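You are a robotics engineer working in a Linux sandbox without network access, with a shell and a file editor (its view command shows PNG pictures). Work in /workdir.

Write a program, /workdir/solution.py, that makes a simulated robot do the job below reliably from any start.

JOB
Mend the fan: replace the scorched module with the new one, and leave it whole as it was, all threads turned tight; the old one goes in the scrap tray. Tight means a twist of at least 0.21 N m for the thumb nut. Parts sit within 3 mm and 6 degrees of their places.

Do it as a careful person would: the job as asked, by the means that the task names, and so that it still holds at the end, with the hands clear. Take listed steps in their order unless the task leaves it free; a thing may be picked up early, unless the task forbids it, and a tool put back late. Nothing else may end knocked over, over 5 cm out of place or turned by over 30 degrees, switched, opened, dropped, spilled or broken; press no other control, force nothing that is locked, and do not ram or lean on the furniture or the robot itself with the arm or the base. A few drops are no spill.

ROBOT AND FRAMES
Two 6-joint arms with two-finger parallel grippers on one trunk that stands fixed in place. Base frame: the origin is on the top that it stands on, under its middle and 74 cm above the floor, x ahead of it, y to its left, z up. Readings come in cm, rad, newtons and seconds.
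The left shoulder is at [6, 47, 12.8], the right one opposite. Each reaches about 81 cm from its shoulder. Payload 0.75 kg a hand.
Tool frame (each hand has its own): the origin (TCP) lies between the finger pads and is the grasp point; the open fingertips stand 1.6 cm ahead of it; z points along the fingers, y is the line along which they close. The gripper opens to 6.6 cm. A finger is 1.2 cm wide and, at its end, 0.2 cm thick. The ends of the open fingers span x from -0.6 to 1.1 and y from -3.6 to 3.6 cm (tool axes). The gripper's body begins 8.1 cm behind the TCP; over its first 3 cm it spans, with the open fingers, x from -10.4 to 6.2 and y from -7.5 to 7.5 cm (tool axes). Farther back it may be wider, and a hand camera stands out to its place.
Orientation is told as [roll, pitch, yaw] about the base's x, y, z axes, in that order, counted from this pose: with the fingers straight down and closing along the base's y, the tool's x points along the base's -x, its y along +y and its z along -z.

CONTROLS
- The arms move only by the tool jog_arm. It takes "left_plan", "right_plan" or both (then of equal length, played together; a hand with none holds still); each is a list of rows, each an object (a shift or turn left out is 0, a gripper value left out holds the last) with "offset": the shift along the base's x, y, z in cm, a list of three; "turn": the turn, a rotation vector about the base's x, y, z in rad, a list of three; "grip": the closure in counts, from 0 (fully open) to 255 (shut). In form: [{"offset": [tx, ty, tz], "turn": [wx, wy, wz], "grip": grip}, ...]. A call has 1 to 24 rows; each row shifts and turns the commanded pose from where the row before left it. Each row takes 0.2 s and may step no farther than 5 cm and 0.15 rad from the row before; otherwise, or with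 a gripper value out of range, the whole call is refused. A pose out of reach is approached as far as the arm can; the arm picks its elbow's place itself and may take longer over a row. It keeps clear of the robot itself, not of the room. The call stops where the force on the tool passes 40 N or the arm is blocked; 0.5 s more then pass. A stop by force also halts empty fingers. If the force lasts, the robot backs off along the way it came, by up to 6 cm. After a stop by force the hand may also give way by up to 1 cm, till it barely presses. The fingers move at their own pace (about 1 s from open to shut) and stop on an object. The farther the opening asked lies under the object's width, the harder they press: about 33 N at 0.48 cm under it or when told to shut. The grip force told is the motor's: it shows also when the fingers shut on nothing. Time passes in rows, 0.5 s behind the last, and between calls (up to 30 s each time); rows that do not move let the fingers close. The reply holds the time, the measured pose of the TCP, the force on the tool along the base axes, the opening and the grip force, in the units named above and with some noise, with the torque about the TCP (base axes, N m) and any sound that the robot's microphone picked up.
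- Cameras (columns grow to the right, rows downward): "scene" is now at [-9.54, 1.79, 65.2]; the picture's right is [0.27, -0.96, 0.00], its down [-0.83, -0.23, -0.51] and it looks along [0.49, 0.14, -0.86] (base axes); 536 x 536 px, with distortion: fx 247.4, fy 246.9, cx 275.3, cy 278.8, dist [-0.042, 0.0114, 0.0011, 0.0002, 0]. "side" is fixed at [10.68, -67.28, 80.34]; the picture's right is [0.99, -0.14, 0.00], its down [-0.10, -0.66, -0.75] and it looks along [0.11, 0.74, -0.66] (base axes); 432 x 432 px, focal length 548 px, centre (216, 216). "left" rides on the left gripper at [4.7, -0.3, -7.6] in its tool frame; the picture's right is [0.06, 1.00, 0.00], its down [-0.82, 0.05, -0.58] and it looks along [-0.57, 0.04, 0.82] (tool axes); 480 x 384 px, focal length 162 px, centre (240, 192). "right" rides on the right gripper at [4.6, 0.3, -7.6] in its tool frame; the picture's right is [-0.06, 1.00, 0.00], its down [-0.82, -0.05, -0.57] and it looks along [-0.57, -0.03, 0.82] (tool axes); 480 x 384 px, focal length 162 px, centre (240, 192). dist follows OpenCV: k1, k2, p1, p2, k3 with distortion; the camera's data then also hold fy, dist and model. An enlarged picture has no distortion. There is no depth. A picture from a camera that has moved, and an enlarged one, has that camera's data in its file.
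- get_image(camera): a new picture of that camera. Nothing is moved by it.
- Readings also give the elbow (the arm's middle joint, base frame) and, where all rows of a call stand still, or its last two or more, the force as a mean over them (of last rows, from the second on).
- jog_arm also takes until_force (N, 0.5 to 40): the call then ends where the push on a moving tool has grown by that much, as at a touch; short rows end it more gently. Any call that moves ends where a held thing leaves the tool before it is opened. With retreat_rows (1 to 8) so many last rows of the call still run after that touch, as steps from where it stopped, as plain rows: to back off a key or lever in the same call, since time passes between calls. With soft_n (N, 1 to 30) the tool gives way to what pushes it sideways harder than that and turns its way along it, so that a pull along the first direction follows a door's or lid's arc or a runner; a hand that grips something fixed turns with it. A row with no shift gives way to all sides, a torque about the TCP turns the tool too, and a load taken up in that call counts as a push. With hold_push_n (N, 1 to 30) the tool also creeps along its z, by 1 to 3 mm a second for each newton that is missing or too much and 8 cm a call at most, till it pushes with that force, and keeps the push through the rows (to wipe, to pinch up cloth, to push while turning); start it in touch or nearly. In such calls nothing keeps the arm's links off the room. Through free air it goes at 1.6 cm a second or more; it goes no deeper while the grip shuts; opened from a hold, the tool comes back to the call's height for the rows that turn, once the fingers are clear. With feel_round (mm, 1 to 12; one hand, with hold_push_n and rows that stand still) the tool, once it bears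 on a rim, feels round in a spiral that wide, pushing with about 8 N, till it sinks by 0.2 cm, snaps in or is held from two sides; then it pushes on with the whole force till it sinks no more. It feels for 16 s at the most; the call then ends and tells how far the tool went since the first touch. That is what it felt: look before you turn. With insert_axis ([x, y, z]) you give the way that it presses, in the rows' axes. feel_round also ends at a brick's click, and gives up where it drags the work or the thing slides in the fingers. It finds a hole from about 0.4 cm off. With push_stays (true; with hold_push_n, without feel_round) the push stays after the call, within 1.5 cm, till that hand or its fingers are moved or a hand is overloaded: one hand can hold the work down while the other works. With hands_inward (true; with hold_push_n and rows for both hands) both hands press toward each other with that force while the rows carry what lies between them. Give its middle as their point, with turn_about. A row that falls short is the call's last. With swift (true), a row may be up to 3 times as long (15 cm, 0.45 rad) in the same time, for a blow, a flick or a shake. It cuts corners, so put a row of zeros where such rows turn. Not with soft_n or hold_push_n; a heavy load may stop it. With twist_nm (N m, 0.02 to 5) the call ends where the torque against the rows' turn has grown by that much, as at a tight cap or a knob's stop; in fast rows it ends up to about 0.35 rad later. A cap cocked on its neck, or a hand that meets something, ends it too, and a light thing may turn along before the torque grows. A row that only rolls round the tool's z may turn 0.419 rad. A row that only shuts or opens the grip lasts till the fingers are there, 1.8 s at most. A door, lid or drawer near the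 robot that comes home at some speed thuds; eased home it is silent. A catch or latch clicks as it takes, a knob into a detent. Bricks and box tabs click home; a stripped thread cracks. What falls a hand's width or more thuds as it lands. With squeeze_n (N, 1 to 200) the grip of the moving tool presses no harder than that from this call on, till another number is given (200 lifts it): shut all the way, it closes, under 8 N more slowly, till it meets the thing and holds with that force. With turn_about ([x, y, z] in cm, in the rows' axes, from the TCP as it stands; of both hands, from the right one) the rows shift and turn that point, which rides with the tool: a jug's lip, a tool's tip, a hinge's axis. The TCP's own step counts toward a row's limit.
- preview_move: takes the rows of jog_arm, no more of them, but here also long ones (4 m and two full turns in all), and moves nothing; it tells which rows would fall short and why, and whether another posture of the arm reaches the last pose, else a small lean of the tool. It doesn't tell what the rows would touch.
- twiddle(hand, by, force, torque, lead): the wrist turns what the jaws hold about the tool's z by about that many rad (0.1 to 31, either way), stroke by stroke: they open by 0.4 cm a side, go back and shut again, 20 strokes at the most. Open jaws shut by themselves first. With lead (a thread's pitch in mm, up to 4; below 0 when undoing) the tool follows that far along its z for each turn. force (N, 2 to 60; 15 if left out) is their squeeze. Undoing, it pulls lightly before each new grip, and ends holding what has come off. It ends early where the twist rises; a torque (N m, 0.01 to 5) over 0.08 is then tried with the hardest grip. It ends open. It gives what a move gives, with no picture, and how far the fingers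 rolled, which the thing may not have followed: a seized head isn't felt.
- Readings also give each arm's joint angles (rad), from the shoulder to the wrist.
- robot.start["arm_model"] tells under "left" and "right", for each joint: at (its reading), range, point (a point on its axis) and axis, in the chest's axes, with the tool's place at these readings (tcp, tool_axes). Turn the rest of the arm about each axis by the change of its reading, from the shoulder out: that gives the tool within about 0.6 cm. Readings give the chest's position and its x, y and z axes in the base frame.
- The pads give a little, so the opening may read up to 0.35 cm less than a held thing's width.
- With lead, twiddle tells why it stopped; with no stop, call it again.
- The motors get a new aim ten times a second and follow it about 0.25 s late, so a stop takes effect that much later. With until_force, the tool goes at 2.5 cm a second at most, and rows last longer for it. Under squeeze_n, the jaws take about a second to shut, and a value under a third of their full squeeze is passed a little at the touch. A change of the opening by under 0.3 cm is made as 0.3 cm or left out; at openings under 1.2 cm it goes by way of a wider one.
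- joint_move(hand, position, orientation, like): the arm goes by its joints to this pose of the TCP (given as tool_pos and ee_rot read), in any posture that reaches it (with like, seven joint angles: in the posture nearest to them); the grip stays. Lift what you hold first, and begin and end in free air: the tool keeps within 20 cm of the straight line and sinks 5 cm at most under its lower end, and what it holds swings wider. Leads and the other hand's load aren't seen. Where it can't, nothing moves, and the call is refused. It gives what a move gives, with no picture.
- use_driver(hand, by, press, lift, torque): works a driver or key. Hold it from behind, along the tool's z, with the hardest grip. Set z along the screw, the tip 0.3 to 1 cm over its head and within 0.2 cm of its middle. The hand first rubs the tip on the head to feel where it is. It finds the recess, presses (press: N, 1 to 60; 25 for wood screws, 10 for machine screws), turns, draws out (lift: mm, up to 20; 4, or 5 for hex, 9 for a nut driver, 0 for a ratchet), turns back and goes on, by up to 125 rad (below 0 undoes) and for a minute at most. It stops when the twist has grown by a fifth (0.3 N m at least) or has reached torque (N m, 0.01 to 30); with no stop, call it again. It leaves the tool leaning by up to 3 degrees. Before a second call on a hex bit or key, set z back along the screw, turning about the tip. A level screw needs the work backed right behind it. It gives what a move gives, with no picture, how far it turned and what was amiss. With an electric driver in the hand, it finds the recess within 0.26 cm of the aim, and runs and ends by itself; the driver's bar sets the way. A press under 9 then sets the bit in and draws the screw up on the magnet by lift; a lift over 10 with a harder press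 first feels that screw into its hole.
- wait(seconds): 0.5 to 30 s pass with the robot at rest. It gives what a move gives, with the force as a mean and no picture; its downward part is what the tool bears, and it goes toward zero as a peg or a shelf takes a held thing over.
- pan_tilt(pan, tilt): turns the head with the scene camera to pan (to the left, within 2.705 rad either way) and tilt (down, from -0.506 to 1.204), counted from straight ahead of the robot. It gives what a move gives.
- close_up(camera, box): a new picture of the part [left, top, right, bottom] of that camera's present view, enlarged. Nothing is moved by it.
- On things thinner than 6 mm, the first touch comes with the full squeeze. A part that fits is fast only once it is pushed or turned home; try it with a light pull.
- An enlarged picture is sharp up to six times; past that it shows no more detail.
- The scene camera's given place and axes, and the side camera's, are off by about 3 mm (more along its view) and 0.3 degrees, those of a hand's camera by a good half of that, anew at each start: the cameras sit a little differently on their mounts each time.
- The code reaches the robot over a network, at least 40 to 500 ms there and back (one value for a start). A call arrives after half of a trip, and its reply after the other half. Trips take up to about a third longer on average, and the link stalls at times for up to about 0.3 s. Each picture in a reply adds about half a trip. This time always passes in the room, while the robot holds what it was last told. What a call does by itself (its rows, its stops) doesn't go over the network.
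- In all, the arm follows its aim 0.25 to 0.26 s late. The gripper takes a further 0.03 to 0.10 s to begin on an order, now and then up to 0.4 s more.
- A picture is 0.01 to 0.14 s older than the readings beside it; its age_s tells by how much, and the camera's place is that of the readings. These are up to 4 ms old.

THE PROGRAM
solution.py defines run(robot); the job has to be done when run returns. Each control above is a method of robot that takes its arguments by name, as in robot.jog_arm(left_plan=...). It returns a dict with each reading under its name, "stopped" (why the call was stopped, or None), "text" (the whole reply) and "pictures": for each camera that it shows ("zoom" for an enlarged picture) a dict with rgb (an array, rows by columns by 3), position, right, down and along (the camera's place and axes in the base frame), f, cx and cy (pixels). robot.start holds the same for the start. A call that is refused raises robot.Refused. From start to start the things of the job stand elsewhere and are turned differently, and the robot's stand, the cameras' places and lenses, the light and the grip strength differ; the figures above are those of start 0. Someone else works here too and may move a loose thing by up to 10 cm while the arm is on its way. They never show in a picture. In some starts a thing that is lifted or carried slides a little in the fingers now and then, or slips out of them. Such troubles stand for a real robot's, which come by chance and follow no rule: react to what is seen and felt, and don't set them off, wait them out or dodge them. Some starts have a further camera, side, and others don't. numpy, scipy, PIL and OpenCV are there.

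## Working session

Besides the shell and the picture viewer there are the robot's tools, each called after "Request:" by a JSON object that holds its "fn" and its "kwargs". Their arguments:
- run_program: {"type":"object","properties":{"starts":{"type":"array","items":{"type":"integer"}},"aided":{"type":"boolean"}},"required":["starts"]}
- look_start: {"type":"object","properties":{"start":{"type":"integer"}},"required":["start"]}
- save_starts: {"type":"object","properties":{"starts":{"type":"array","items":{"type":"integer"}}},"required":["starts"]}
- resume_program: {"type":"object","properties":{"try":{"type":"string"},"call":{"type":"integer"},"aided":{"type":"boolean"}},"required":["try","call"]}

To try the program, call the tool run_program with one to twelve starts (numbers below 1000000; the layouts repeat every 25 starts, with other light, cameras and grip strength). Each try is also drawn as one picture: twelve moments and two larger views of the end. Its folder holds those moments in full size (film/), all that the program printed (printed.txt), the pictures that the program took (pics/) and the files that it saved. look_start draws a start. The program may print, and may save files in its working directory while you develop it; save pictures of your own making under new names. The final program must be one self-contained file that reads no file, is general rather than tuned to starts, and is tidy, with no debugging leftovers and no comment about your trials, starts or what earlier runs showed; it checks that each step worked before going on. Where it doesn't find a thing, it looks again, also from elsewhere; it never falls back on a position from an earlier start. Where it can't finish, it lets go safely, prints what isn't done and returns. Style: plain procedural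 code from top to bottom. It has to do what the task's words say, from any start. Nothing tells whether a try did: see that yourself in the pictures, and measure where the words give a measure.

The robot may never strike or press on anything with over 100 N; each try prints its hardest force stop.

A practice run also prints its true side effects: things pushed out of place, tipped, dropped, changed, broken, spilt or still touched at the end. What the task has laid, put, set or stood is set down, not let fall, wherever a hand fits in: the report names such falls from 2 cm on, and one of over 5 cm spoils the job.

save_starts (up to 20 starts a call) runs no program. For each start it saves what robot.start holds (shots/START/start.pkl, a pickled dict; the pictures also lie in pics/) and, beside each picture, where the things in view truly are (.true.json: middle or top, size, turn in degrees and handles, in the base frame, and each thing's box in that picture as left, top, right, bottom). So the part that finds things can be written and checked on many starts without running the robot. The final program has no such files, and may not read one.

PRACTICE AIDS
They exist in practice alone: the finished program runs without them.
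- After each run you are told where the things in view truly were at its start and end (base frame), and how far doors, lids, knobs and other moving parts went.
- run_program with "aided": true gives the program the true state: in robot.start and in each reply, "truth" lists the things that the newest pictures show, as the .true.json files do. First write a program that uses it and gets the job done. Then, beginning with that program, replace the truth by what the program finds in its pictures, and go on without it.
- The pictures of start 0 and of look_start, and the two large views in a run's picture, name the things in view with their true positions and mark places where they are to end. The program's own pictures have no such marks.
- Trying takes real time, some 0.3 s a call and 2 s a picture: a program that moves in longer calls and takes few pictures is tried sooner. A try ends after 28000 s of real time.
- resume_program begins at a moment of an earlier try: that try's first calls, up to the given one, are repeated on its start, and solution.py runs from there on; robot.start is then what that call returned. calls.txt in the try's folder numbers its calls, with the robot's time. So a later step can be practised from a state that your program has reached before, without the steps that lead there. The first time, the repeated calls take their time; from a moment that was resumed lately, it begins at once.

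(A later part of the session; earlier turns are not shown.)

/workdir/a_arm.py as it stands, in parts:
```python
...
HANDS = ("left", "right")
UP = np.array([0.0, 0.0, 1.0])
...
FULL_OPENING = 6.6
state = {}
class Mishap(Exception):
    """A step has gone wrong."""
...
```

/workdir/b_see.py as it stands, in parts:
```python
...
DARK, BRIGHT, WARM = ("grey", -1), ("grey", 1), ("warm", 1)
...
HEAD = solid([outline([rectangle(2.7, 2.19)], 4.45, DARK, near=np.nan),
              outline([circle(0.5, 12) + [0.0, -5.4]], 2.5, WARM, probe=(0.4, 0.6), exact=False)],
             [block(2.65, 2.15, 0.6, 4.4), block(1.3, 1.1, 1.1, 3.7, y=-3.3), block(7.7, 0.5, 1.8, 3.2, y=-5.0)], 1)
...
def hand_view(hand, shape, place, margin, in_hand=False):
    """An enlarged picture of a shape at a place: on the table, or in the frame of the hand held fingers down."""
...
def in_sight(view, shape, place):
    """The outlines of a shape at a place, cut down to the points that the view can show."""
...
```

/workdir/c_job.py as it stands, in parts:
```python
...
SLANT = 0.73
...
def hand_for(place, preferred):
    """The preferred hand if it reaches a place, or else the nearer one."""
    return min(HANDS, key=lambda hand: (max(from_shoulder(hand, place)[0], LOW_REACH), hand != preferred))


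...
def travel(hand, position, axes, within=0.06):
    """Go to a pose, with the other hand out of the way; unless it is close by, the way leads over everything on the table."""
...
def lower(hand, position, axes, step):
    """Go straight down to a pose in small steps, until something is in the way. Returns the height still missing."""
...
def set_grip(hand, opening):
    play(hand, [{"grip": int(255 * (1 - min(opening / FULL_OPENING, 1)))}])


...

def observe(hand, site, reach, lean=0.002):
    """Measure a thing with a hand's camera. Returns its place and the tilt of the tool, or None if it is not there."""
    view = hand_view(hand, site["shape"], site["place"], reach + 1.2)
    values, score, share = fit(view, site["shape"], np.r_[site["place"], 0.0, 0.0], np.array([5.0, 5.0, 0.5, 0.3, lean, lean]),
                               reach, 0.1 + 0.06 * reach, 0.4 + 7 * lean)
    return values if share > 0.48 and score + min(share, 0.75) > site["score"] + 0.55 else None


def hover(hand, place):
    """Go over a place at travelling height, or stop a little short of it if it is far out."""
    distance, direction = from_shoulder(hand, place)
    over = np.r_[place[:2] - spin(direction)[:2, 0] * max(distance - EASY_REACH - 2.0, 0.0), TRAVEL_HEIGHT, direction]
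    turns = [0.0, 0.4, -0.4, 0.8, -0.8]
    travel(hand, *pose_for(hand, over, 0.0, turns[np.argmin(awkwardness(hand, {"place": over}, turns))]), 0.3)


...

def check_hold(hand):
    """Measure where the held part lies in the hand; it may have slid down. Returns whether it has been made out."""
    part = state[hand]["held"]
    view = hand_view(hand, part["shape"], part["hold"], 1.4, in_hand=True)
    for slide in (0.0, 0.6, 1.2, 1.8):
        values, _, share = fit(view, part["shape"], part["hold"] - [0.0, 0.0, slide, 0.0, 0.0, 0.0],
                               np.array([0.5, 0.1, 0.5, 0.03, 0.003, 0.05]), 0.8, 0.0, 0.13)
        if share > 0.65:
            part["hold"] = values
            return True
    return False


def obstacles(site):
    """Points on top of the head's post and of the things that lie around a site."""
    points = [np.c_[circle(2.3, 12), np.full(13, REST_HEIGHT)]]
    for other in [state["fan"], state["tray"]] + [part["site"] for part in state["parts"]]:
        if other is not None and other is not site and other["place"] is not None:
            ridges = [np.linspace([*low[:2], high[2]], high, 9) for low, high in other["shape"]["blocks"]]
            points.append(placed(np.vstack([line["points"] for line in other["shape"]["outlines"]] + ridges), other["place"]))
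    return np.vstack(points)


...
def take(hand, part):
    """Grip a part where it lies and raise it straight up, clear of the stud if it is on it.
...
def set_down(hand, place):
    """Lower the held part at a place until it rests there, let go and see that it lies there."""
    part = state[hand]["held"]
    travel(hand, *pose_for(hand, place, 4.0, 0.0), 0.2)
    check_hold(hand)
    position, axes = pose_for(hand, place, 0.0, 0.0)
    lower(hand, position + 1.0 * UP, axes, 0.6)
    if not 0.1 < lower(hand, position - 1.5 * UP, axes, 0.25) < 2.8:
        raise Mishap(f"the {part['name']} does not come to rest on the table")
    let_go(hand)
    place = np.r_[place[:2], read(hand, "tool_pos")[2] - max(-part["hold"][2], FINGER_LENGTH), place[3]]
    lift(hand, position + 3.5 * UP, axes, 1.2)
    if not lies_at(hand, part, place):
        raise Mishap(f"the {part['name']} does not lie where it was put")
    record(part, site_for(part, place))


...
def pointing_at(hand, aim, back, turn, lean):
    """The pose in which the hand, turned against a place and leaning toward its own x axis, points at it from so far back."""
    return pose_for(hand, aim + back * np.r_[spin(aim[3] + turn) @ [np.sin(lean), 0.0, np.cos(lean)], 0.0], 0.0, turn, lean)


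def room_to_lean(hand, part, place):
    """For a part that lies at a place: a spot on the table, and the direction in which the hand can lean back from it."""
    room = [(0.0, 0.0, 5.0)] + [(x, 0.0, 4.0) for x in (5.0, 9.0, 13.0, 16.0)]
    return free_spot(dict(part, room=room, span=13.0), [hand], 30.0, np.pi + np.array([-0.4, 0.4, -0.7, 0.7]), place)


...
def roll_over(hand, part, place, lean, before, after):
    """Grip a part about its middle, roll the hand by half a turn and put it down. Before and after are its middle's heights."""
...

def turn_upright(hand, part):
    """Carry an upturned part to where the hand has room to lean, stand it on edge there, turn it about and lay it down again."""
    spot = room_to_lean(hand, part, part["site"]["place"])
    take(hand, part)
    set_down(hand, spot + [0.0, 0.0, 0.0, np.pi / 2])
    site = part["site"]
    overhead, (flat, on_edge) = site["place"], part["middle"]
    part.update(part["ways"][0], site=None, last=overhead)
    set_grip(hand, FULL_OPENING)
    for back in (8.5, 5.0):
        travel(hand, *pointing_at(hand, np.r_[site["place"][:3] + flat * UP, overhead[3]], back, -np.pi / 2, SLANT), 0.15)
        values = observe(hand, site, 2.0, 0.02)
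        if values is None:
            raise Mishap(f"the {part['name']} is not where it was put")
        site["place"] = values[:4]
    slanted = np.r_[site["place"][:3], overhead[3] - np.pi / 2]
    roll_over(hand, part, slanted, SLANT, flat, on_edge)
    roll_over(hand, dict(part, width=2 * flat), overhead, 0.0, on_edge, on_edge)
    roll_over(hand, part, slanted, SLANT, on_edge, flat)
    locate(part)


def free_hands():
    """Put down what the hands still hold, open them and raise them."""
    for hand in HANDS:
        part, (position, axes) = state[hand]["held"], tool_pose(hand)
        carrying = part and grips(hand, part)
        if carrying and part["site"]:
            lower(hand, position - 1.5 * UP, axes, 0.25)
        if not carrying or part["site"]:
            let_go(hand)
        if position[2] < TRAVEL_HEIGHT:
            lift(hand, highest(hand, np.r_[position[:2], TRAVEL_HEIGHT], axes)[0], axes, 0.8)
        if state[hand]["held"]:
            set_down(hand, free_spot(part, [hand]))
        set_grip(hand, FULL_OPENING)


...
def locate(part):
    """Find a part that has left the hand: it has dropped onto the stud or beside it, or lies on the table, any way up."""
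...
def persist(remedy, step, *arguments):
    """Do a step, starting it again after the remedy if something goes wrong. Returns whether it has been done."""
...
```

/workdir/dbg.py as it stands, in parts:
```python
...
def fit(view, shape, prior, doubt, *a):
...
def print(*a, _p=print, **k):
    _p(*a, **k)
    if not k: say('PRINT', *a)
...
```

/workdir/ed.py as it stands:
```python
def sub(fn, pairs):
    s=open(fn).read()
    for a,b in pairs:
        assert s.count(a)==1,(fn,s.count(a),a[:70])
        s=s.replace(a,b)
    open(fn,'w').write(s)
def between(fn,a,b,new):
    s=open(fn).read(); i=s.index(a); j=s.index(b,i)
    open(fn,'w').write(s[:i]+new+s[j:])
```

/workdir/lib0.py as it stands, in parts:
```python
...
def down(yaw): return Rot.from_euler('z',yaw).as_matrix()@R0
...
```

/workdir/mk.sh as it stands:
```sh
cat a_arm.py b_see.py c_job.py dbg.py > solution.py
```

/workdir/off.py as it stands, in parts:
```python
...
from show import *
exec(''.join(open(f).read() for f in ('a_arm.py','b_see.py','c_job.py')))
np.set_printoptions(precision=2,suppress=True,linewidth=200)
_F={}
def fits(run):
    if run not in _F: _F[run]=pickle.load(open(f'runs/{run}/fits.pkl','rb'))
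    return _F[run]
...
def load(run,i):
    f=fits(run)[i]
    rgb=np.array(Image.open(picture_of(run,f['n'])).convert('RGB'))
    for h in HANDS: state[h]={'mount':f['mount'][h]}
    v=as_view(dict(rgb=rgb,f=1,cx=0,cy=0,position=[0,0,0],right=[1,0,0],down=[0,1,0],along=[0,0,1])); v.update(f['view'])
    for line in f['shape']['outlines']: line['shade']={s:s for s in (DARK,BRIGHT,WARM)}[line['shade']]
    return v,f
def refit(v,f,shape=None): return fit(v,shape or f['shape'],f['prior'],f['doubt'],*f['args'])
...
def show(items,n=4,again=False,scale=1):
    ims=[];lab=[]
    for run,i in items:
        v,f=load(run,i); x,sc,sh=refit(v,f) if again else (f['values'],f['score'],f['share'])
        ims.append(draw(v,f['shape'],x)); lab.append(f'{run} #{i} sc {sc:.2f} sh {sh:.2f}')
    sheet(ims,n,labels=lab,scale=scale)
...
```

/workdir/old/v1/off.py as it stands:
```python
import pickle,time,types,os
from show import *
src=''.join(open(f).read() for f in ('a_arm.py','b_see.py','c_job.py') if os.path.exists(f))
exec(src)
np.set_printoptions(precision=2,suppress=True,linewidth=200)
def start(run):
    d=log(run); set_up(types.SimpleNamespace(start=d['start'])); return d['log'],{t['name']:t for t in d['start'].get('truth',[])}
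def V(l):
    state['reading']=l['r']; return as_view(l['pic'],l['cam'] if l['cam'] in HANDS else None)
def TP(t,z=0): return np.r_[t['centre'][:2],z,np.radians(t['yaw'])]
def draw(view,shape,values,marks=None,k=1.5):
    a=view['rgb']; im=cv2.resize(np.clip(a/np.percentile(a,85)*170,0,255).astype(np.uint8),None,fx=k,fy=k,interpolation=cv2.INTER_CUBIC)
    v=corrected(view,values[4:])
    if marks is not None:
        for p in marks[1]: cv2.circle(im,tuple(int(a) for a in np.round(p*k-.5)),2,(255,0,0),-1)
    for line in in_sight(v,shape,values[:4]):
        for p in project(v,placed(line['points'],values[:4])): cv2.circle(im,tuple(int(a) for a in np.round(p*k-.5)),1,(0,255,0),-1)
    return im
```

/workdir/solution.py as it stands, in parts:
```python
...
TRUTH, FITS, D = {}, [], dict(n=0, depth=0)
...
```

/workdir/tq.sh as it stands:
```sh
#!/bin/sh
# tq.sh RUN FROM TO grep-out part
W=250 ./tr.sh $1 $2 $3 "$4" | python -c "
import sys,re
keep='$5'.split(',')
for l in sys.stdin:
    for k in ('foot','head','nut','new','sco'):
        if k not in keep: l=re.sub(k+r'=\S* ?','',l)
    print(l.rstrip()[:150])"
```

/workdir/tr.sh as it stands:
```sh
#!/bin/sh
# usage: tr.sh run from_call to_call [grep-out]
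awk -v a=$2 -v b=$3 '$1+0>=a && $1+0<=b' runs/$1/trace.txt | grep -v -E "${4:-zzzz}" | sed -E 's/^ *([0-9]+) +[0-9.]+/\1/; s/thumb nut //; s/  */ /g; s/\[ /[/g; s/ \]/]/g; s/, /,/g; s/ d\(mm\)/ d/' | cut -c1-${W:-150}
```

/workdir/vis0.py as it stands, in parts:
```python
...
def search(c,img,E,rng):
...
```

```bash
cd /workdir && ./tq.sh 052_start1217 384 760 'zzz' nut | grep -v "lift\|search\|> \|lower" | cut -c1-135 | head -60; python - <<'EOF'
import glob,re,numpy as np
S=[]
for f in glob.glob('/workdir/runs/0[345]*/trace.txt'):
    for l in open(f):
        m=re.search(r'fit#\d+ (\d) at \[(.*?)\] d\(mm\) \[(.*?)\].*sc (\S+) sh (\S+)',l)
        if m:
            p=np.array(m[2].split(),float); d=np.array(m[3].split(),float)
            if np.hypot(*p[:2])<2 and p[2]<-0.8 and float(m[5])>0.65: S.append((int(m[1]),p[2],d[2],float(m[4]),float(m[5]),f.split('/')[3]))
print(len(S))
for s in sorted(S,key=lambda s:s[3]):
    if '052_start1204' not in s[5] and (s[3]<0.3 or abs(s[2])>6): print(s)
EOF
```

```text
384 fit#25 1 at [44.86 22.76 -0.05] d [4.6 -3.44 -0.48] dyaw 1.5 tilt [-0.02 0.03] sc 1.00 sh 1.00
384 < locate nut=[44.8,22.8,0.8]/-58.0T180
384 PRINT 0 True [44.8,22.8,0.8] 180 upturned 213 171
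390 < free_spot [44.56 22.31 0. 1.87]
399 fit#26 1 at [44.87 22.71 -0.06] d [0.14 -0.48 -0.07] dyaw 0.0 tilt [-0.01 0.03] sc 1.00 sh 1.00
402 fit#27 1 at [44.9 22.57 0.01] d [0.32 -1.34 0.65] dyaw 0.0 tilt [0. 0.04] sc 1.00 sh 1.00
409 fit#28 1 at [44.89 22.52 0.05] d [-0.09 -0.52 0.38] dyaw 0.0 tilt [-0. 0.05] sc 1.00 sh 0.94
416 < grasp w 2.94 tcp [44.86 22.61 1.73] F [-1.5 2.5 1.8] Tz -0.02 nut=[44.8,22.9,0.8]/-58.0T180
421 < take nut=[44.9,22.8,2.8]/-58.0T180
426 fit#29 1 at [0.05 0.02 -1.67] d [0.52 0.17 0.46] dyaw 0.0 tilt [-0. 0.22] sc 1.00 sh 1.00
443 fit#30 1 at [44.77 22.27 0.1] d [2.14 -0.32 0.55] dyaw -0.0 tilt [-0. -0.] sc 1.00 sh 1.00
443 < lies_at True
443 < set_down nut=[44.7,22.5,0.8]/162.0T180
451 fit#31 1 at [43.61 22.43 -0.05] d [-9.45 1.27 -0.97] dyaw 2.1 tilt [0.05 0.13] sc 1.00 sh 0.47
451 PRINT Trouble: the is not where it was put
476 guess [44.43 22.91 0. 3.26] nut=[44.7,22.5,0.8]/162.0T180
482 fit#32 1 at [44.74 22.5 -0.04] d [3.05 -4.05 -0.44] dyaw -5.2 tilt [-0. 0.03] sc 1.00 sh 0.97
483 < shows_top False
484 fit#33 1 at [44.83 22.44 -0.05] d [4.01 -4.69 -0.53] dyaw 1.2 tilt [-0.01 0.03] sc 1.00 sh 1.00
484 < locate nut=[44.7,22.5,0.8]/162.0T180
484 < recover nut=[44.7,22.5,0.8]/162.0T180
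490 < free_spot [44.56 22.31 0. 1.87]
501 fit#34 1 at [44.85 22.4 -0.07] d [0.14 -0.38 -0.17] dyaw -0.0 tilt [-0. 0.02] sc 1.00 sh 1.00
506 fit#35 1 at [44.86 22.27 0.07] d [0.11 -1.23 1.39] dyaw -0.0 tilt [0.01 0.04] sc 1.00 sh 0.94
511 fit#36 1 at [44.83 22.23 0.06] d [-0.32 -0.42 -0.12] dyaw -0.0 tilt [0.02 0.07] sc 1.00 sh 0.97
515 < grasp w 2.91 tcp [44.73 22.41 1.81] F [-2. 2. 1.3] Tz 0.0 nut=[44.8,22.7,0.8]/161.0T180
519 < take nut=[45.2,22.6,2.7]/161.0T179
525 fit#37 1 at [0.19 0.02 -1.69] d [1.85 0.17 0.72] dyaw 0.0 tilt [-0. -0.05] sc 1.00 sh 1.00
541 fit#38 1 at [44.69 22.3 0.07] d [1.3 -0.02 -0.44] dyaw -0.0 tilt [-0. -0.] sc 1.00 sh 1.00
541 < lies_at True
541 < set_down nut=[44.7,22.6,0.8]/20.0T180
549 fit#39 1 at [43.52 22.45 -0.05] d [-10.33 1.47 -1.72] dyaw 1.0 tilt [-0.14 0.18] sc 1.00 sh 0.44
549 PRINT Trouble: the is not where it was put
574 guess [44.43 22.91 0. 3.26] nut=[44.7,22.6,0.8]/20.0T180
581 fit#40 1 at [44.68 22.54 -0.03] d [2.48 -3.61 -0.32] dyaw 3.9 tilt [-0.01 0.03] sc 1.00 sh 0.97
582 < shows_top False
583 fit#41 1 at [44.79 22.48 -0.06] d [3.59 -4.24 -0.61] dyaw -2.3 tilt [-0.01 0.03] sc 1.00 sh 1.00
583 < locate nut=[44.7,22.6,0.8]/20.0T180
583 < recover nut=[44.7,22.6,0.8]/20.0T180
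589 < free_spot [44.56 22.31 0. 1.87]
597 fit#42 1 at [44.8 22.47 -0.05] d [0.09 -0.14 0.13] dyaw 0.0 tilt [0. 0.04] sc 1.00 sh 1.00
602 fit#43 1 at [44.81 22.29 0.03] d [0.11 -1.8 0.74] dyaw -0.0 tilt [-0.01 0.03] sc 1.00 sh 1.00
609 fit#44 1 at [44.83 22.25 0.03] d [0.15 -0.4 0.01] dyaw 0.0 tilt [-0.01 0.07] sc 1.00 sh 1.00
613 < grasp w 2.98 tcp [44.81 22.25 1.86] F [-6.9 5.4 1.4] Tz -0.02 nut=[44.7,22.6,0.8]/20.0T180
617 < take nut=[44.7,22.6,2.4]/19.0T180
624 fit#45 1 at [-0.02 0.02 -1.79] d [-0.21 0.16 0.36] dyaw -0.0 tilt [0. 0.34] sc 1.00 sh 1.00
641 fit#46 1 at [44.57 22.41 0.07] d [0.11 1.01 -0.1] dyaw 0.0 tilt [-0. -0.] sc 1.00 sh 1.00
641 < lies_at True
641 < set_down nut=[44.5,22.7,0.8]/-118.0T180
649 fit#47 1 at [43.37 22.5 -0.05] d [-11.88 1.96 -1.34] dyaw -1.6 tilt [-0.17 0.21] sc 1.00 sh 0.50
658 fit#48 1 at [43.34 22.63 0.21] d [-0.28 1.29 2.66] dyaw 0.1 tilt [0.33 0.19] sc 1.00 sh 0.56
665 PRINT Trouble: the fingers have missed the thumb nut
696 guess [44.13 22.31 0. 3.26] nut=[44.4,22.0,0.8]/-123.0T180
703 fit#49 1 at [44.4 21.98 -0.01] d [2.71 -3.28 -0.14] dyaw -1.8 tilt [0.01 0.03] sc 1.00 sh 0.94
704 < shows_top False
705 fit#50 1 at [44.52 21.89 -0.05] d [3.92 -4.14 -0.47] dyaw -2.0 tilt [0. 0.03] sc 1.00 sh 1.00
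705 < locate nut=[44.4,22.0,0.8]/-123.0T180
705 < recover nut=[44.4,22.0,0.8]/-123.0T180
711 < free_spot [44.56 22.31 0. 1.87]
719 fit#51 1 at [44.53 21.87 -0.09] d [0.09 -0.24 -0.39] dyaw -0.0 tilt [0. 0.04] sc 1.00 sh 1.00
511
(2, np.float64(-0.88), np.float64(-8.77), 0.64, 0.73, '039_start1054')
(2, np.float64(-5.24), np.float64(-6.87), 0.75, 0.74, '039_start1085')
(2, np.float64(-4.67), np.float64(-6.31), 0.88, 0.91, '052_start1207')
(2, np.float64(-4.95), np.float64(-8.67), 0.9, 0.88, '039_start1061')
(2, np.float64(-4.71), np.float64(-7.76), 0.97, 1.0, '039_start1104')
```

```bash
cd /workdir && python off.py 052_1217 31 47 48 052_1204 54
```

```text
(no output)
```

View /workdir/v/m.png

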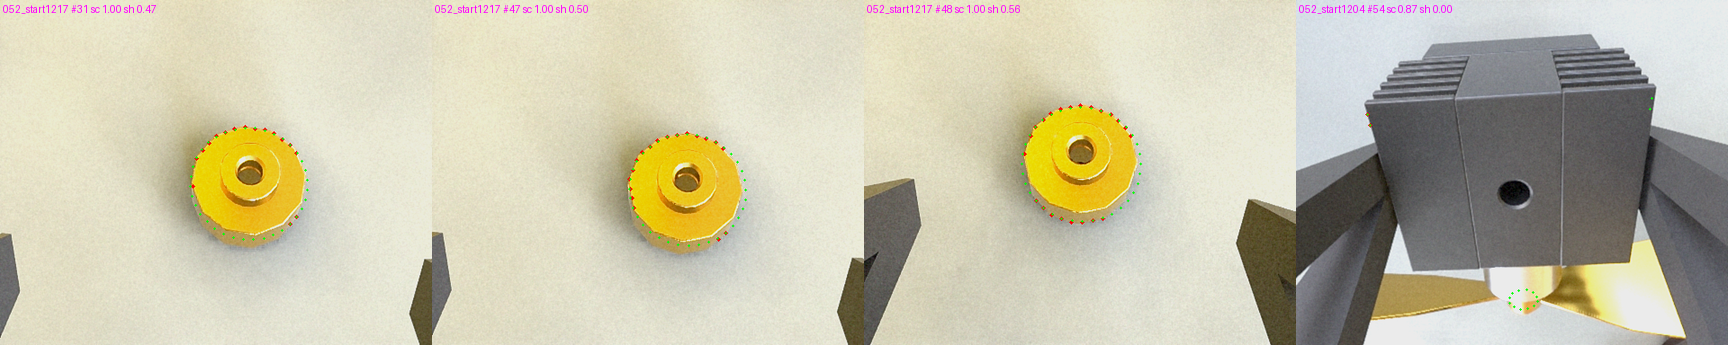

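```bash
cd /workdir && cat > t16.py <<'EOF'
from off import *
import sys
cnt=[]
for run in sorted(glob.glob('runs/0[345]*')):
    run=run[5:]
    try: F=fits(run)
    except Exception: continue
    for i,f in enumerate(F):
        if f['args']==(0.8,0.0,0.13) and len(f['shape']['outlines'])==2:
            for h in HANDS: state[h]={'mount':f['mount'][h]}
            for line in f['shape']['outlines']: line['shade']={s:s for s in (DARK,BRIGHT,WARM)}[line['shade']]
            v=dict(f['view'],rgb=np.zeros((384,480,3)))
            n=sum(len(l['points']) for l in in_sight(v,f['shape'],f['prior']) if l['exact'])
            cnt.append(n)
            if run>='051' and f['prior'][2]>-6.5:
                v,f=load(run,i); s=dict(f['shape'],blocks=[b for b in f['shape']['blocks'] if b[1,1]>0])
                x,sc,sh=refit(v,f,s); n2=sum(len(l['points']) for l in in_sight(v,s,f['prior']) if l['exact'])
                print(run,i,len(f['shape']['blocks']),'yaw %.1f'%f['prior'][3],n,f['values'][:3],'%.2f %.2f'%(f['score'],f['share']),'|',n2,x[:3],np.degrees(x[5]).round(1),'%.2f %.2f'%(sc,sh))
    _F.clear() if '_F' in dir() else None
print(np.bincount(np.array(cnt)//4))
EOF
python t16.py
```

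```text
051_start1211 21 3 yaw -1.6 29 [ 0.03 -0.02 -4.17] 0.98 1.00 | 29 [ 0.03 -0.02 -4.17] 0.4 0.98 1.00
051_start1213 20 3 yaw -1.6 31 [-0.2   0.01 -4.23] 0.92 1.00 | 31 [-0.2   0.01 -4.23] -0.3 0.92 1.00
051_start1218 21 3 yaw -1.6 31 [-0.12  0.02 -4.1 ] 0.89 0.90 | 31 [-0.12  0.02 -4.1 ] -0.1 0.89 0.90
052_start1204 54 3 yaw 1.6 4 [ 0.    0.   -4.06] 0.87 0.00 | 31 [-0.16  0.01 -4.  ] -0.4 0.70 1.00
052_start1204 55 3 yaw 1.6 6 [ 0.01 -0.04 -4.22] 0.74 0.50 | 33 [ 0.    0.06 -4.17] -0.6 0.71 0.94
052_start1204 56 3 yaw 1.6 8 [ 0.29  0.31 -5.31] 0.31 0.29 | 35 [ 0.12 -0.08 -4.29] -0.7 0.60 0.97
052_start1204 57 3 yaw 1.6 26 [ 0.2   0.75 -9.12] 0.07 0.73 | 38 [ 1.84  0.87 -8.42] 2.8 0.19 0.45
052_start1205 37 3 yaw -1.6 31 [ 0.04  0.03 -3.94] 0.96 1.00 | 31 [ 0.04  0.03 -3.94] 0.0 0.96 1.00
052_start1205 42 3 yaw -1.6 29 [ 0.05  0.04 -3.79] 0.98 1.00 | 29 [ 0.05  0.04 -3.79] -0.1 0.98 1.00
052_start1205 51 4 yaw -1.6 28 [-0.03 -0.01 -4.35] 0.96 1.00 | 28 [-0.03 -0.01 -4.35] -0.3 0.96 1.00
052_start1207 61 3 yaw -1.6 31 [-0.08  0.08 -4.67] 0.88 0.91 | 31 [-0.08  0.08 -4.67] 0.6 0.88 0.91
052_start1207 70 4 yaw -1.6 28 [-0.09 -0.05 -4.7 ] 0.99 1.00 | 28 [-0.09 -0.05 -4.7 ] -0.3 0.99 1.00
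052_start1207 77 4 yaw -1.6 26 [-0.21 -0.04 -4.31] 0.94 1.00 | 26 [-0.21 -0.04 -4.31] -0.6 0.94 1.00
052_start1213 77 3 yaw -1.6 31 [-0.01  0.   -4.23] 0.92 1.00 | 31 [-0.01  0.   -4.23] 0.1 0.92 1.00
052_start1213 82 3 yaw -1.6 31 [-0.03 -0.   -4.33] 0.93 1.00 | 31 [-0.03 -0.   -4.33] 0.3 0.93 1.00
052_start1213 91 4 yaw -1.6 28 [-0.12 -0.04 -4.79] 0.84 1.00 | 28 [-0.12 -0.04 -4.79] -0.1 0.84 1.00
052_start1224 48 3 yaw -1.6 31 [ 0.11  0.01 -4.09] 0.93 1.00 | 31 [ 0.11  0.01 -4.09] 0.3 0.93 1.00
052_start1224 53 3 yaw -1.6 31 [-0.08  0.   -4.09] 0.97 1.00 | 31 [-0.08  0.   -4.09] -0.1 0.97 1.00
052_start1224 62 4 yaw -1.6 26 [ 0.14 -0.02 -4.52] 0.96 1.00 | 26 [ 0.14 -0.02 -4.52] 0.3 0.96 1.00
[  1  11   1   0   0   0   3 116   4   4   8   4]
```

```bash
cd /workdir && cat > /tmp/e4.py <<'EOF'
from ed import *
between('c_job.py', 'def check_hold(', 'def obstacles(', '''def check_hold(hand):
    """Measure where the body of the held part lies in the hand; it may have slid down. Returns whether it has been made out."""
    part = state[hand]["held"]
    body = dict(part["shape"], blocks=[corners for corners in part["shape"]["blocks"] if corners[1, 1] > 0.0])
    view = hand_view(hand, body, part["hold"], 1.4, in_hand=True)
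    for slide in (0.0, 0.6, 1.2, 1.8):
        expected = part["hold"] - [0.0, 0.0, slide, 0.0, 0.0, 0.0]
        values, score, share = fit(view, body, expected, np.array([0.5, 0.1, 0.5, 0.03, 0.003, 0.05]), 0.8, 0.0, 0.13)
        if share > 0.65 and score > 0.2 and np.abs(values - expected).max() < 1.5:
            part["hold"] = values
            return True
    return False


''')
between('c_job.py', 'def observe(', 'def hover(', '''def observe(hand, site, reach, lean=0.002, raises=(0.0,)):
    """Measure a thing with a hand's camera, starting from each of some heights over its place.

    Returns its place and the tilt of the tool, or None if it is not there.
    """
    view, doubt = hand_view(hand, site["shape"], site["place"], reach + 1.2), np.array([5.0, 5.0, 0.5, 0.3, lean, lean])
    fits = [fit(view, site["shape"], np.r_[site["place"] + [0.0, 0.0, z, 0.0], 0.0, 0.0], doubt,
                reach, 0.1 + 0.06 * reach, 0.4 + 7 * lean) for z in raises]
    values, score, share = max(fits, key=lambda found: found[2])
    return values if share > 0.48 and score + min(share, 0.75) > site["score"] + 0.55 else None


''')
between('c_job.py', 'def turn_upright(', 'def free_hands(', '''def turn_upright(hand, part):
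    """Carry an upturned part to where the hand has room to lean, and stand it on edge there.

    The head is then turned about and laid down again. The nut, which may roll, is looked for and tipped over.
    """
    spot = room_to_lean(hand, part, part["site"]["place"])
    take(hand, part)
    set_down(hand, spot + [0.0, 0.0, 0.0, np.pi / 2])
    site = part["site"]
    overhead, (flat, on_edge) = site["place"], part["middle"]
    part.update(part["ways"][0], site=None, last=overhead)
    set_grip(hand, FULL_OPENING)
    for back in (8.5, 5.0):
        travel(hand, *pointing_at(hand, np.r_[site["place"][:3] + flat * UP, spot[3]], back, 0.0, SLANT), 0.15)
        values = observe(hand, site, 2.0, 0.02, (0.0, -0.8, 0.8))
        if values is None:
            raise Mishap(f"the {part['name']} is not where it was put")
        site["place"] = values[:4]
    slanted = np.r_[site["place"][:3], spot[3]]
    roll_over(hand, part, slanted, SLANT, flat, on_edge)
    if part["shape"] is HEAD:
        roll_over(hand, dict(part, width=2 * flat), overhead, 0.0, on_edge, on_edge)
        roll_over(hand, part, slanted, SLANT, on_edge, flat)
    locate(part)


''')
sub('c_job.py', [('''    if not 0.1 < lower(hand, position - 1.5 * UP, axes, 0.25) < 2.8:''', '''    if not 0.1 < lower(hand, position - 3.0 * UP, axes, 0.25) < 4.3:''')])
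EOF
python /tmp/e4.py; python - <<'EOF'
import os; os.chdir('/workdir')
from off import *
for run in sorted(glob.glob('runs/052*')):
    run=run[5:]
    for i,f in enumerate(fits(run)):
        if f['args'][0]==2.0 and abs(f['doubt'][4]-0.02)<1e-9:
            v,f=load(run,i)
            R=[fit(v,f['shape'],f['prior']+[0,0,z,0,0,0],f['doubt'],*f['args']) for z in (0,-.8,.8)]
            print(run,i,len(f['shape']['outlines']),f['shape']['outlines'][0]['points'][0,2],' | '.join(f"{(r[0]-f['prior'])[:3]} {r[2]:.2f}" for r in R)) if f['share']<0.8 else None
EOF
```

```text
052_start1213 32 1 1.0 [-0.11 -0.03 -0.1 ] 0.67 | [ 0.   -0.16 -0.52] 1.00 | [-0.37  0.35  0.71] 0.53
052_start1213 41 1 1.58 [-0.77  0.63 -0.08] 0.61 | [-0.61  0.45 -0.59] 1.00 | [-1.11  1.03  0.76] 0.53
052_start1213 42 1 1.58 [-0.12 -0.08 -0.13] 0.56 | [ 0.   -0.24 -0.53] 1.00 | [-0.4   0.3   0.66] 0.44
052_start1213 51 1 1.58 [-0.73 -0.14  0.  ] 0.47 | [-0.08 -0.26 -0.83] 0.42 | [ 0.12 -0.2   0.89] 0.56
052_start1213 62 1 1.58 [-0.61  0.67 -0.1 ] 0.64 | [-0.48  0.48 -0.57] 1.00 | [-1.01  1.11  0.83] 0.53
052_start1213 63 1 1.58 [-0.18 -0.08 -0.1 ] 0.72 | [-0.06 -0.2  -0.5 ] 0.97 | [-0.45  0.33  0.69] 0.47
052_start1213 71 1 1.58 [-0.14 -0.02 -0.1 ] 0.69 | [-0.03 -0.14 -0.49] 0.97 | [-0.41  0.36  0.68] 0.50
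052_start1217 22 1 1.58 [-1.01  0.14 -0.11] 0.50 | [-1.   -0.21 -0.73] 0.97 | [-1.09  0.7   0.73] 0.47
052_start1217 23 1 1.58 [-0.03 -0.19 -0.11] 0.53 | [ 0.01 -0.41 -0.56] 1.00 | [-0.05  0.28  0.62] 0.44
052_start1217 31 1 1.0 [-0.94  0.13 -0.1 ] 0.47 | [-0.81 -0.34 -0.81] 1.00 | [-0.88  0.69  0.85] 0.42
052_start1217 39 1 1.0 [-1.03  0.15 -0.17] 0.44 | [-0.9  -0.23 -0.84] 1.00 | [-1.03  0.69  0.7 ] 0.53
052_start1217 47 1 1.0 [-1.19  0.2  -0.13] 0.50 | [-1.05 -0.18 -0.82] 1.00 | [-1.06  0.8   0.8 ] 0.50
052_start1217 48 1 1.0 [-0.03  0.13  0.27] 0.56 | [ 0.14 -0.39 -0.6 ] 0.97 | [0.07 0.3  0.7 ] 0.44
052_start1217 56 1 1.0 [-1.11  0.22 -0.12] 0.50 | [-1.01 -0.17 -0.78] 0.97 | [-1.09  0.71  0.68] 0.47
052_start1217 57 1 1.0 [-0.09  0.07  0.25] 0.53 | [ 0.07 -0.46 -0.63] 0.97 | [-0.02  0.24  0.69] 0.50
052_start1217 65 1 1.0 [-1.12  0.27 -0.09] 0.47 | [-0.99 -0.18 -0.86] 1.00 | [-0.99  0.82  0.79] 0.42
052_start1217 73 1 1.0 [-1.06  0.26 -0.11] 0.47 | [-0.98 -0.18 -0.82] 0.97 | [-1.08  0.74  0.71] 0.50
052_start1217 81 1 1.0 [-0.98  0.6   0.18] 0.56 | [-0.91 -0.13 -0.88] 1.00 | [-0.89  0.86  0.86] 0.50
052_start1217 82 1 1.0 [ 0.01 -0.2  -0.07] 0.47 | [ 0.05 -0.71 -0.87] 0.97 | [0.07 0.13 0.76] 0.42
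052_start1217 90 1 1.0 [-1.    0.46  0.15] 0.47 | [-0.88 -0.15 -0.75] 1.00 | [-1.08  0.73  0.75] 0.44
052_start1224 25 1 1.58 [-1.   -0.48 -0.06] 0.50 | [-0.82 -0.88 -0.8 ] 0.97 | [-1.27  0.09  0.9 ] 0.44
052_start1224 26 1 1.58 [ 0.02 -0.27 -0.13] 0.53 | [ 0.13 -0.47 -0.61] 0.94 | [-0.23  0.16  0.73] 0.44
052_start1224 34 1 1.0 [-1.35  0.01  0.37] 0.44 | [-1.08 -0.81 -0.89] 0.94 | [-1.36  0.14  0.74] 0.53
052_start1224 42 1 1.0 [-0.96 -0.42 -0.12] 0.53 | [-0.88 -0.77 -0.77] 0.94 | [-1.29  0.06  0.81] 0.50
```

```bash
cd /workdir && cat > /tmp/e5.py <<'EOF'
from ed import *
between('c_job.py', 'def observe(', 'def hover(', '''def observe(hand, site, reach, lean=0.002):
    """Measure a thing with a hand's camera; if it fits poorly, it is also tried somewhat lower and higher.

    Returns its place and the tilt of the tool, or None if it is not there.
    """
    view, doubt = hand_view(hand, site["shape"], site["place"], reach + 1.2), np.array([5.0, 5.0, 0.5, 0.3, lean, lean])
    fits = (fit(view, site["shape"], np.r_[site["place"] + [0.0, 0.0, z, 0.0], 0.0, 0.0], doubt,
                reach, 0.1 + 0.06 * reach, 0.4 + 7 * lean) for z in (0.0, -0.8, 0.8))
    first = next(fits)
    values, score, share = first if first[2] > 0.75 else next((other for other in fits if other[2] > 0.88), first)
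    return values if share > 0.48 and score + min(share, 0.75) > site["score"] + 0.55 else None


''')
sub('c_job.py', [('observe(hand, site, 2.0, 0.02, (0.0, -0.8, 0.8))', 'observe(hand, site, 2.0, 0.02)')])
EOF
python /tmp/e5.py; cat > exp_flip.py <<'EOF'

NAMES = {'thumb nut': 'thumb nut', 'fan head': 'stove fan head'}
_bring = bring
def bring(part, goal):
    if part["name"] not in NAMES: raise KeyboardInterrupt
    _bring(part, goal)
    global HEAD
    keep = HEAD
    def flip():
        global HEAD
        if part["shape"] is not part["ways"][0]["shape"]: return
        HEAD = part["shape"]
        try: turn_upright(hand_for(part["site"]["place"], state["worker"]), part)
        finally: HEAD = keep
    def right():
        for _ in range(3):
            if part["shape"] is not part["ways"][0]["shape"]: turn_upright(hand_for(part["site"]["place"], state["worker"]), part)
    for step in (flip, right):
        n = D['n']
        ok = persist(recover, step)
        t = TRUTH[NAMES[part["name"]]]
        print(part["name"], step.__name__, ok, t['centre'], t.get('tilt', 0), "upright" if part["shape"] is part["ways"][0]["shape"] else "upturned", n, D['n'] - n)
        if not ok: raise KeyboardInterrupt
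_run2 = _run
def _run(robot):
    try: _run2(robot)
    except KeyboardInterrupt: pass
EOF
sh mk.sh; cat exp_flip.py >> solution.py
```

```text
(no output)
```

Request:
{"fn": "run_program", "kwargs": {"starts": [1207,1204,1217,1224,1213], "aided": true}}

```text
start 1207: the program ran to its end; ended at 1443 s after 921 calls; force stops 0; side effects: none; picture: runs/053_start1207/film.png
truly, at the start (base frame, cm): stove fan foot middle [22.8, 7.6, 6.1], turned -165.0 degrees; new module middle [9.3, 12.3, 1.7], turned -145.0 degrees; stove fan head middle [22.4, 9.3, 9.0], turned -165.0 degrees; thumb nut middle [22.8, 7.6, 12.0], turned -165.0 degrees; scrap top [26.3, 35.7, 0.4], turned -137.0 degrees; left curio cabinet left door middle [50.7, -62.7, 26.0], turned to 0.0 degrees (shut 0.0, open 100.0); scrap tray middle [26.3, 35.7, 1.1], turned -137.0 degrees; model car middle [55.5, -52.7, 9.0], turned 120.0 degrees; green swivel arm middle [49.1, 42.1, 1.2], turned -45.0 degrees; tower knob middle [48.7, 61.0, 1.2], turned -135.0 degrees; blue swivel arm middle [55.5, 48.4, 1.2], turned -45.0 degrees; stove fan leaflet middle [38.4, -4.9, 13.3], turned -134.0 degrees
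truly, at the end (base frame, cm): stove fan foot middle [22.7, 8.0, 6.1], turned -166.0 degrees; new module middle [9.3, 12.3, 1.7], turned -145.0 degrees; stove fan head middle [-4.0, 20.8, 2.2], turned 137.0 degrees; thumb nut middle [38.2, 53.7, 0.8], turned 141.0 degrees; scorched module middle [22.8, 7.9, 6.5], turned -166.0 degrees; scrap top [26.3, 35.7, 0.4], turned -137.0 degrees; module rest middle [9.3, 12.3, 0.7], turned -145.0 degrees; left curio cabinet left door middle [50.7, -62.7, 26.0], turned to 0.0 degrees (shut 0.0, open 100.0); model car middle [55.5, -52.7, 9.0], turned 120.0 degrees; scrap tray middle [26.3, 35.7, 1.1], turned -137.0 degrees; stove fan leaflet middle [38.4, -4.9, 13.3], turned -134.0 degrees
truly, parts that move: left curio cabinet left door turns from 0 (shut) to 100 (open) degrees: 0 at the start, 0 to 0 on the way, 0 at the end
Trouble: stopped in row 21 (left hand): the held thing left the tool; the commanded pose is now the measured one
thumb nut flip True [37.4, 54.0, 10.5] 91 upturned 230 120
Trouble: stopped in row 6 (left hand): the held thing left the tool; the commanded pose is now the measured one
thumb nut right True [38.2, 53.7, 0.8] 0 upright 350 205
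fan head flip True [36.7, 22.9, 2.2] 179 upturned 609 161
fan head right True [-4.0, 20.8, 2.2] 0 upright 770 151

start 1204: the program ran to its end; ended at 1492 s after 1016 calls; force stops 0; side effects: none; picture: runs/053_start1204/film.png
truly, at the start (base frame, cm): stove fan foot middle [32.8, 0.0, 6.1], turned -140.0 degrees; new module middle [32.2, -13.6, 1.7], turned -92.0 degrees; stove fan head middle [31.7, 1.3, 9.0], turned -140.0 degrees; thumb nut middle [32.8, 0.0, 12.0], turned -140.0 degrees; scorched module middle [32.8, 0.0, 6.5], turned -140.0 degrees; scrap top [28.5, 23.5, 0.4], turned -83.0 degrees; module rest middle [32.2, -13.6, 0.7], turned -92.0 degrees; scrap tray middle [28.5, 23.5, 1.1], turned -83.0 degrees; stove fan leaflet middle [60.5, 13.9, 13.3], turned -92.0 degrees; green swivel arm middle [35.0, 44.5, 1.2], turned 0.0 degrees
truly, at the end (base frame, cm): stove fan foot middle [30.5, -3.9, 6.1], turned -140.0 degrees; new module middle [32.2, -13.6, 1.7], turned -92.0 degrees; stove fan head middle [35.8, -36.9, 2.2], turned -95.0 degrees; thumb nut middle [35.7, -26.8, 0.8], turned 174.0 degrees; scorched module middle [30.5, -3.9, 6.5], turned -140.0 degrees; scrap top [28.5, 23.5, 0.4], turned -83.0 degrees; module rest middle [32.2, -13.6, 0.7], turned -92.0 degrees; green swivel arm middle [35.0, 44.5, 1.2], turned 0.0 degrees; blue swivel arm middle [35.0, 53.5, 1.2], turned 0.0 degrees; scrap tray middle [28.5, 23.5, 1.1], turned -83.0 degrees; tower knob middle [21.3, 57.6, 1.2], turned -90.0 degrees; dog biscuit middle [21.9, 64.0, 0.8], turned -90.0 degrees
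thumb nut flip True [38.9, -26.1, 0.8] 179 upturned 315 156
thumb nut right True [35.7, -26.8, 0.8] 0 upright 471 161
fan head flip True [46.9, -26.5, 2.2] 179 upturned 689 162
fan head right True [35.8, -36.9, 2.2] 0 upright 851 165

start 1217: the program ran to its end; ended at 2727 s after 1871 calls; force stops 0; side effects: sf scrap is still touched; picture: runs/053_start1217/film.png
truly, at the start (base frame, cm): stove fan foot middle [23.1, 8.9, 6.1], turned -136.0 degrees; new module middle [6.0, 12.2, 1.7], turned -157.0 degrees; stove fan head middle [21.8, 10.2, 9.0], turned -136.0 degrees; thumb nut middle [23.1, 8.9, 12.0], turned -136.0 degrees; scorched module middle [23.1, 8.9, 6.5], turned -136.0 degrees; scrap top [25.3, 36.8, 0.4], turned -111.0 degrees; model car middle [55.5, -52.7, 32.7], turned 155.0 degrees; scrap tray middle [25.3, 36.8, 1.1], turned -111.0 degrees; left curio cabinet left door middle [50.7, -62.7, 26.0], turned to 0.0 degrees (shut 0.0, open 100.0); model truck middle [55.5, -52.7, 56.4], turned -65.0 degrees; green swivel arm middle [49.1, 42.1, 1.2], turned -45.0 degrees; stove fan leaflet middle [29.9, -10.6, 13.3], turned -133.0 degrees; left cabinet fifth shelf left car hood middle [58.2, -58.4, 56.1], turned to -0.0 degrees (shut 0.0, open 55.0); module rest middle [6.0, 12.2, 0.7], turned -157.0 degrees; blue swivel arm middle [55.5, 48.4, 1.2], turned -45.0 degrees
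truly, at the end (base frame, cm): stove fan foot middle [23.1, 9.1, 6.1], turned -135.0 degrees; new module middle [6.0, 12.2, 1.7], turned -157.0 degrees; stove fan head middle [53.5, 16.3, 4.5], turned -20.0 degrees; thumb nut middle [37.5, 54.7, 0.8], turned -116.0 degrees; scorched module middle [23.1, 9.0, 6.5], turned -135.0 degrees; scrap top [28.8, 46.0, 0.4], turned -111.0 degrees; scrap tray middle [28.8, 46.0, 1.1], turned -111.0 degrees; green swivel arm middle [49.1, 42.1, 1.2], turned -45.0 degrees; model car middle [55.5, -52.7, 32.7], turned 155.0 degrees; blue swivel arm middle [55.5, 48.4, 1.2], turned -45.0 degrees; tower knob middle [48.7, 61.0, 1.2], turned -135.0 degrees; left curio cabinet left door middle [50.7, -62.7, 26.0], turned to 0.0 degrees (shut 0.0, open 100.0); module rest middle [6.0, 12.2, 0.7], turned -157.0 degrees; dog biscuit middle [53.7, 65.1, 0.8], turned -135.0 degrees; model truck middle [55.5, -52.7, 56.4], turned -65.0 degrees; stove fan leaflet middle [29.9, -10.6, 13.3], turned -133.0 degrees
truly, parts that move: left curio cabinet left door turns from 0 (shut) to 100 (open) degrees: 0 at the start, 0 to 0 on the way, 0 at the end; left cabinet fifth shelf left car hood turns from 0 (shut) to 55 (open) degrees: -0 at the start, -0 to -0 on the way, -0 at the end
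Trouble: the thumb nut does not lie where it was put
thumb nut flip True [44.9, 22.7, 0.9] 176 upturned 240 178
thumb nut right True [37.5, 54.7, 0.8] 0 upright 418 167
Trouble: stopped in row 6 (left hand): the held thing left the tool; the commanded pose is now the measured one
Trouble: the fan head is not to be seen
Trouble: the fan head is not to be seen
Trouble: the fan head is not to be seen
fan head flip True [53.5, 16.3, 4.5] 90 upturned 635 576
Trouble: the fingers have missed the fan head
Trouble: the hand does not come into line with the fan head
Trouble: the fingers have missed the fan head
Trouble: the fingers have missed the fan head
Trouble: the fingers have missed the fan head
Trouble: the fingers have missed the fan head
Trouble: the fan head is not to be seen
Trouble: the fingers have missed the fan head
fan head right False [53.5, 16.3, 4.5] 90 upturned 1211 660

start 1224: the program ran to its end; ended at 4195 s after 2042 calls; force stops 0; side effects: none; picture: runs/053_start1224/film.png
truly, at the start (base frame, cm): stove fan foot middle [22.2, 2.1, 6.1], turned -163.0 degrees; new module middle [10.0, 7.0, 1.7], turned -138.0 degrees; stove fan head middle [21.7, 3.8, 9.0], turned -163.0 degrees; thumb nut middle [22.2, 2.1, 12.0], turned -163.0 degrees; scorched module middle [22.2, 2.1, 6.5], turned -163.0 degrees; scrap top [27.7, 25.9, 0.4], turned -151.0 degrees; stove fan leaflet middle [38.3, -7.2, 13.3], turned -135.0 degrees; scrap tray middle [27.7, 25.9, 1.1], turned -151.0 degrees; module rest middle [10.0, 7.0, 0.7], turned -138.0 degrees; green swivel arm middle [49.1, 42.1, 1.2], turned -45.0 degrees; blue swivel arm middle [55.5, 48.4, 1.2], turned -45.0 degrees
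truly, at the end (base frame, cm): stove fan foot middle [22.3, 2.6, 6.1], turned -158.0 degrees; new module middle [10.0, 7.0, 1.7], turned -138.0 degrees; stove fan head middle [-5.5, 19.2, 4.0], turned 1.0 degrees; thumb nut middle [36.7, 38.3, 0.8], turned 133.0 degrees; scorched module middle [22.3, 2.5, 6.5], turned -158.0 degrees; scrap top [27.7, 25.9, 0.4], turned -151.0 degrees; scrap tray middle [27.7, 25.9, 1.1], turned -151.0 degrees; green swivel arm middle [49.1, 42.1, 1.2], turned -45.0 degrees; stove fan leaflet middle [38.3, -7.2, 13.3], turned -135.0 degrees; module rest middle [10.0, 7.0, 0.7], turned -138.0 degrees; blue swivel arm middle [55.5, 48.4, 1.2], turned -45.0 degrees; tower knob middle [48.7, 61.0, 1.2], turned -135.0 degrees
truly, parts that move: left curio cabinet left door turns from 0 (shut) to 100 (open) degrees: 0 at the start, 0 to 0 on the way, 0 at the end
Trouble: the fingers have missed the thumb nut
thumb nut flip True [42.1, 33.3, 0.8] 180 upturned 245 356
thumb nut right True [36.7, 38.3, 0.8] 0 upright 601 167
Trouble: stopped in row 8 (left hand): the held thing left the tool; the commanded pose is now the measured one
Trouble: the fan head is not to be seen
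Trouble: the fan head is not to be seen
Trouble: the fan head is not to be seen
Trouble: the fan head is not to be seen
Trouble: the fan head is not to be seen
Trouble: the fan head is not to be seen
Trouble: the fan head is not to be seen
fan head flip False [-5.5, 19.2, 4.0] 90 upturned 834 1208

start 1213: the program ran to its end; ended at 3619 s after 2102 calls; force stops 0; side effects: none; picture: runs/053_start1213/film.png
truly, at the start (base frame, cm): stove fan foot middle [28.3, 15.4, 6.1], turned -117.0 degrees; new module middle [11.2, 7.4, 1.7], turned -117.0 degrees; stove fan head middle [26.7, 16.2, 9.0], turned -117.0 degrees; thumb nut middle [28.3, 15.4, 12.0], turned -117.0 degrees; scrap top [15.4, 27.3, 0.4], turned 92.0 degrees; left curio cabinet left door middle [50.7, -62.7, 26.0], turned to 0.0 degrees (shut 0.0, open 100.0); scrap tray middle [15.4, 27.3, 1.1], turned 92.0 degrees; green swivel arm middle [49.1, 42.1, 1.2], turned -45.0 degrees; stove fan leaflet middle [33.3, -10.0, 13.3], turned -134.0 degrees; module rest middle [11.2, 7.4, 0.7], turned -117.0 degrees; blue swivel arm middle [55.5, 48.4, 1.2], turned -45.0 degrees
truly, at the end (base frame, cm): stove fan foot middle [28.2, 14.9, 6.1], turned -117.0 degrees; new module middle [11.2, 7.4, 1.7], turned -117.0 degrees; stove fan head middle [37.1, 54.9, 2.2], turned -50.0 degrees; thumb nut middle [36.6, 34.9, 0.8], turned -166.0 degrees; scorched module middle [28.3, 14.9, 6.5], turned -116.0 degrees; scrap top [15.4, 27.3, 0.4], turned 92.0 degrees; tower knob middle [48.7, 61.0, 1.2], turned -135.0 degrees; green swivel arm middle [49.1, 42.1, 1.2], turned -45.0 degrees; dog biscuit middle [53.7, 65.1, 0.8], turned -135.0 degrees; blue swivel arm middle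 [55.5, 48.4, 1.2], turned -45.0 degrees; left curio cabinet left door middle [50.7, -62.7, 26.0], turned to 0.0 degrees (shut 0.0, open 100.0); treat tower board middle [71.1, 63.3, 6.4], turned -135.0 degrees; stove fan leaflet middle [33.3, -10.0, 13.3], turned -134.0 degrees; scrap tray middle [15.4, 27.3, 1.1], turned 92.0 degrees
truly, parts that move: left curio cabinet left door turns from 0 (shut) to 100 (open) degrees: 0 at the start, 0 to 0 on the way, 0 at the end
Trouble: the thumb nut does not lie where it was put
Trouble: stopped in row 9 (left hand): the held thing left the tool; the commanded pose is now the measured one
Trouble: the thumb nut is not where it was put
Trouble: stopped in row 18 (left hand): the held thing left the tool; the commanded pose is now the measured one
Trouble: the fingers have missed the thumb nut
Trouble: stopped in row 16 (left hand): the held thing left the tool; the commanded pose is now the measured one
thumb nut flip True [38.8, 36.7, 0.8] 180 upturned 248 1022
Trouble: stopped in row 5 (left hand): the held thing left the tool; the commanded pose is now the measured one
thumb nut right True [36.6, 34.9, 0.8] 0 upright 1270 305
Trouble: stopped in row 1 (left hand): the held thing left the tool; the commanded pose is now the measured one
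Trouble: stopped in row 14 (left hand): the held thing left the tool; the commanded pose is now the measured one
fan head flip True [46.3, 26.9, 2.2] 179 upturned 1675 269
fan head right True [37.1, 54.9, 2.2] 0 upright 1944 158
```

```bash
cd /workdir && cp a_arm.py b_see.py c_job.py old/v26/ && python - <<'EOF'
from off import *
items=[]
for run in ('053_start1217','053_start1224','051_start1211','051_start1213','051_start1218'):
    L=[]
    for i,f in enumerate(fits(run)):
        t=f['truth'].get('stove fan head')
        if t and 80<t['tilt']<100 and np.hypot(*(f['prior'][:2]-t['centre'][:2]))<5 and f['view']['tcp'][2]>13 and abs(f['prior'][2])<.4 and (not L or fits(run)[L[-1]]['n']!=f['n']): L.append(i)
    print(run,L)
    items+=[(run,i) for i in (L[::max(1,len(L)//4)][:4] if '1217' in run else L[:1])]
show(items,4,scale=.8)
EOF
```

```text
053_start1217 [60, 63, 140, 143, 228, 231, 310, 313, 316, 319]
053_start1224 [77, 80, 87, 90, 105, 108, 151, 154, 157, 160, 181, 182, 213, 216, 219, 222, 237, 240, 255, 258, 291, 294, 297, 300, 327, 328, 335, 338, 347, 350, 365, 368, 371, 374, 413, 416, 443, 446, 469, 472, 481, 484, 493, 496, 511, 514, 545, 548, 551, 554, 581, 582, 589, 592, 599, 602, 611, 614, 627, 630, 661, 664, 667, 670, 691, 694, 713, 716, 725, 728, 731, 734, 737, 740, 743, 746, 789, 792, 795, 798, 825, 828, 849, 852, 855, 858, 873, 876, 879, 882, 925, 928, 955, 956]
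051_start1211 [25, 26, 27, 28, 29, 30, 33]
051_start1213 [24, 25, 26, 27, 28, 29, 32]
051_start1218 [25, 26, 27, 28, 29, 30]
```

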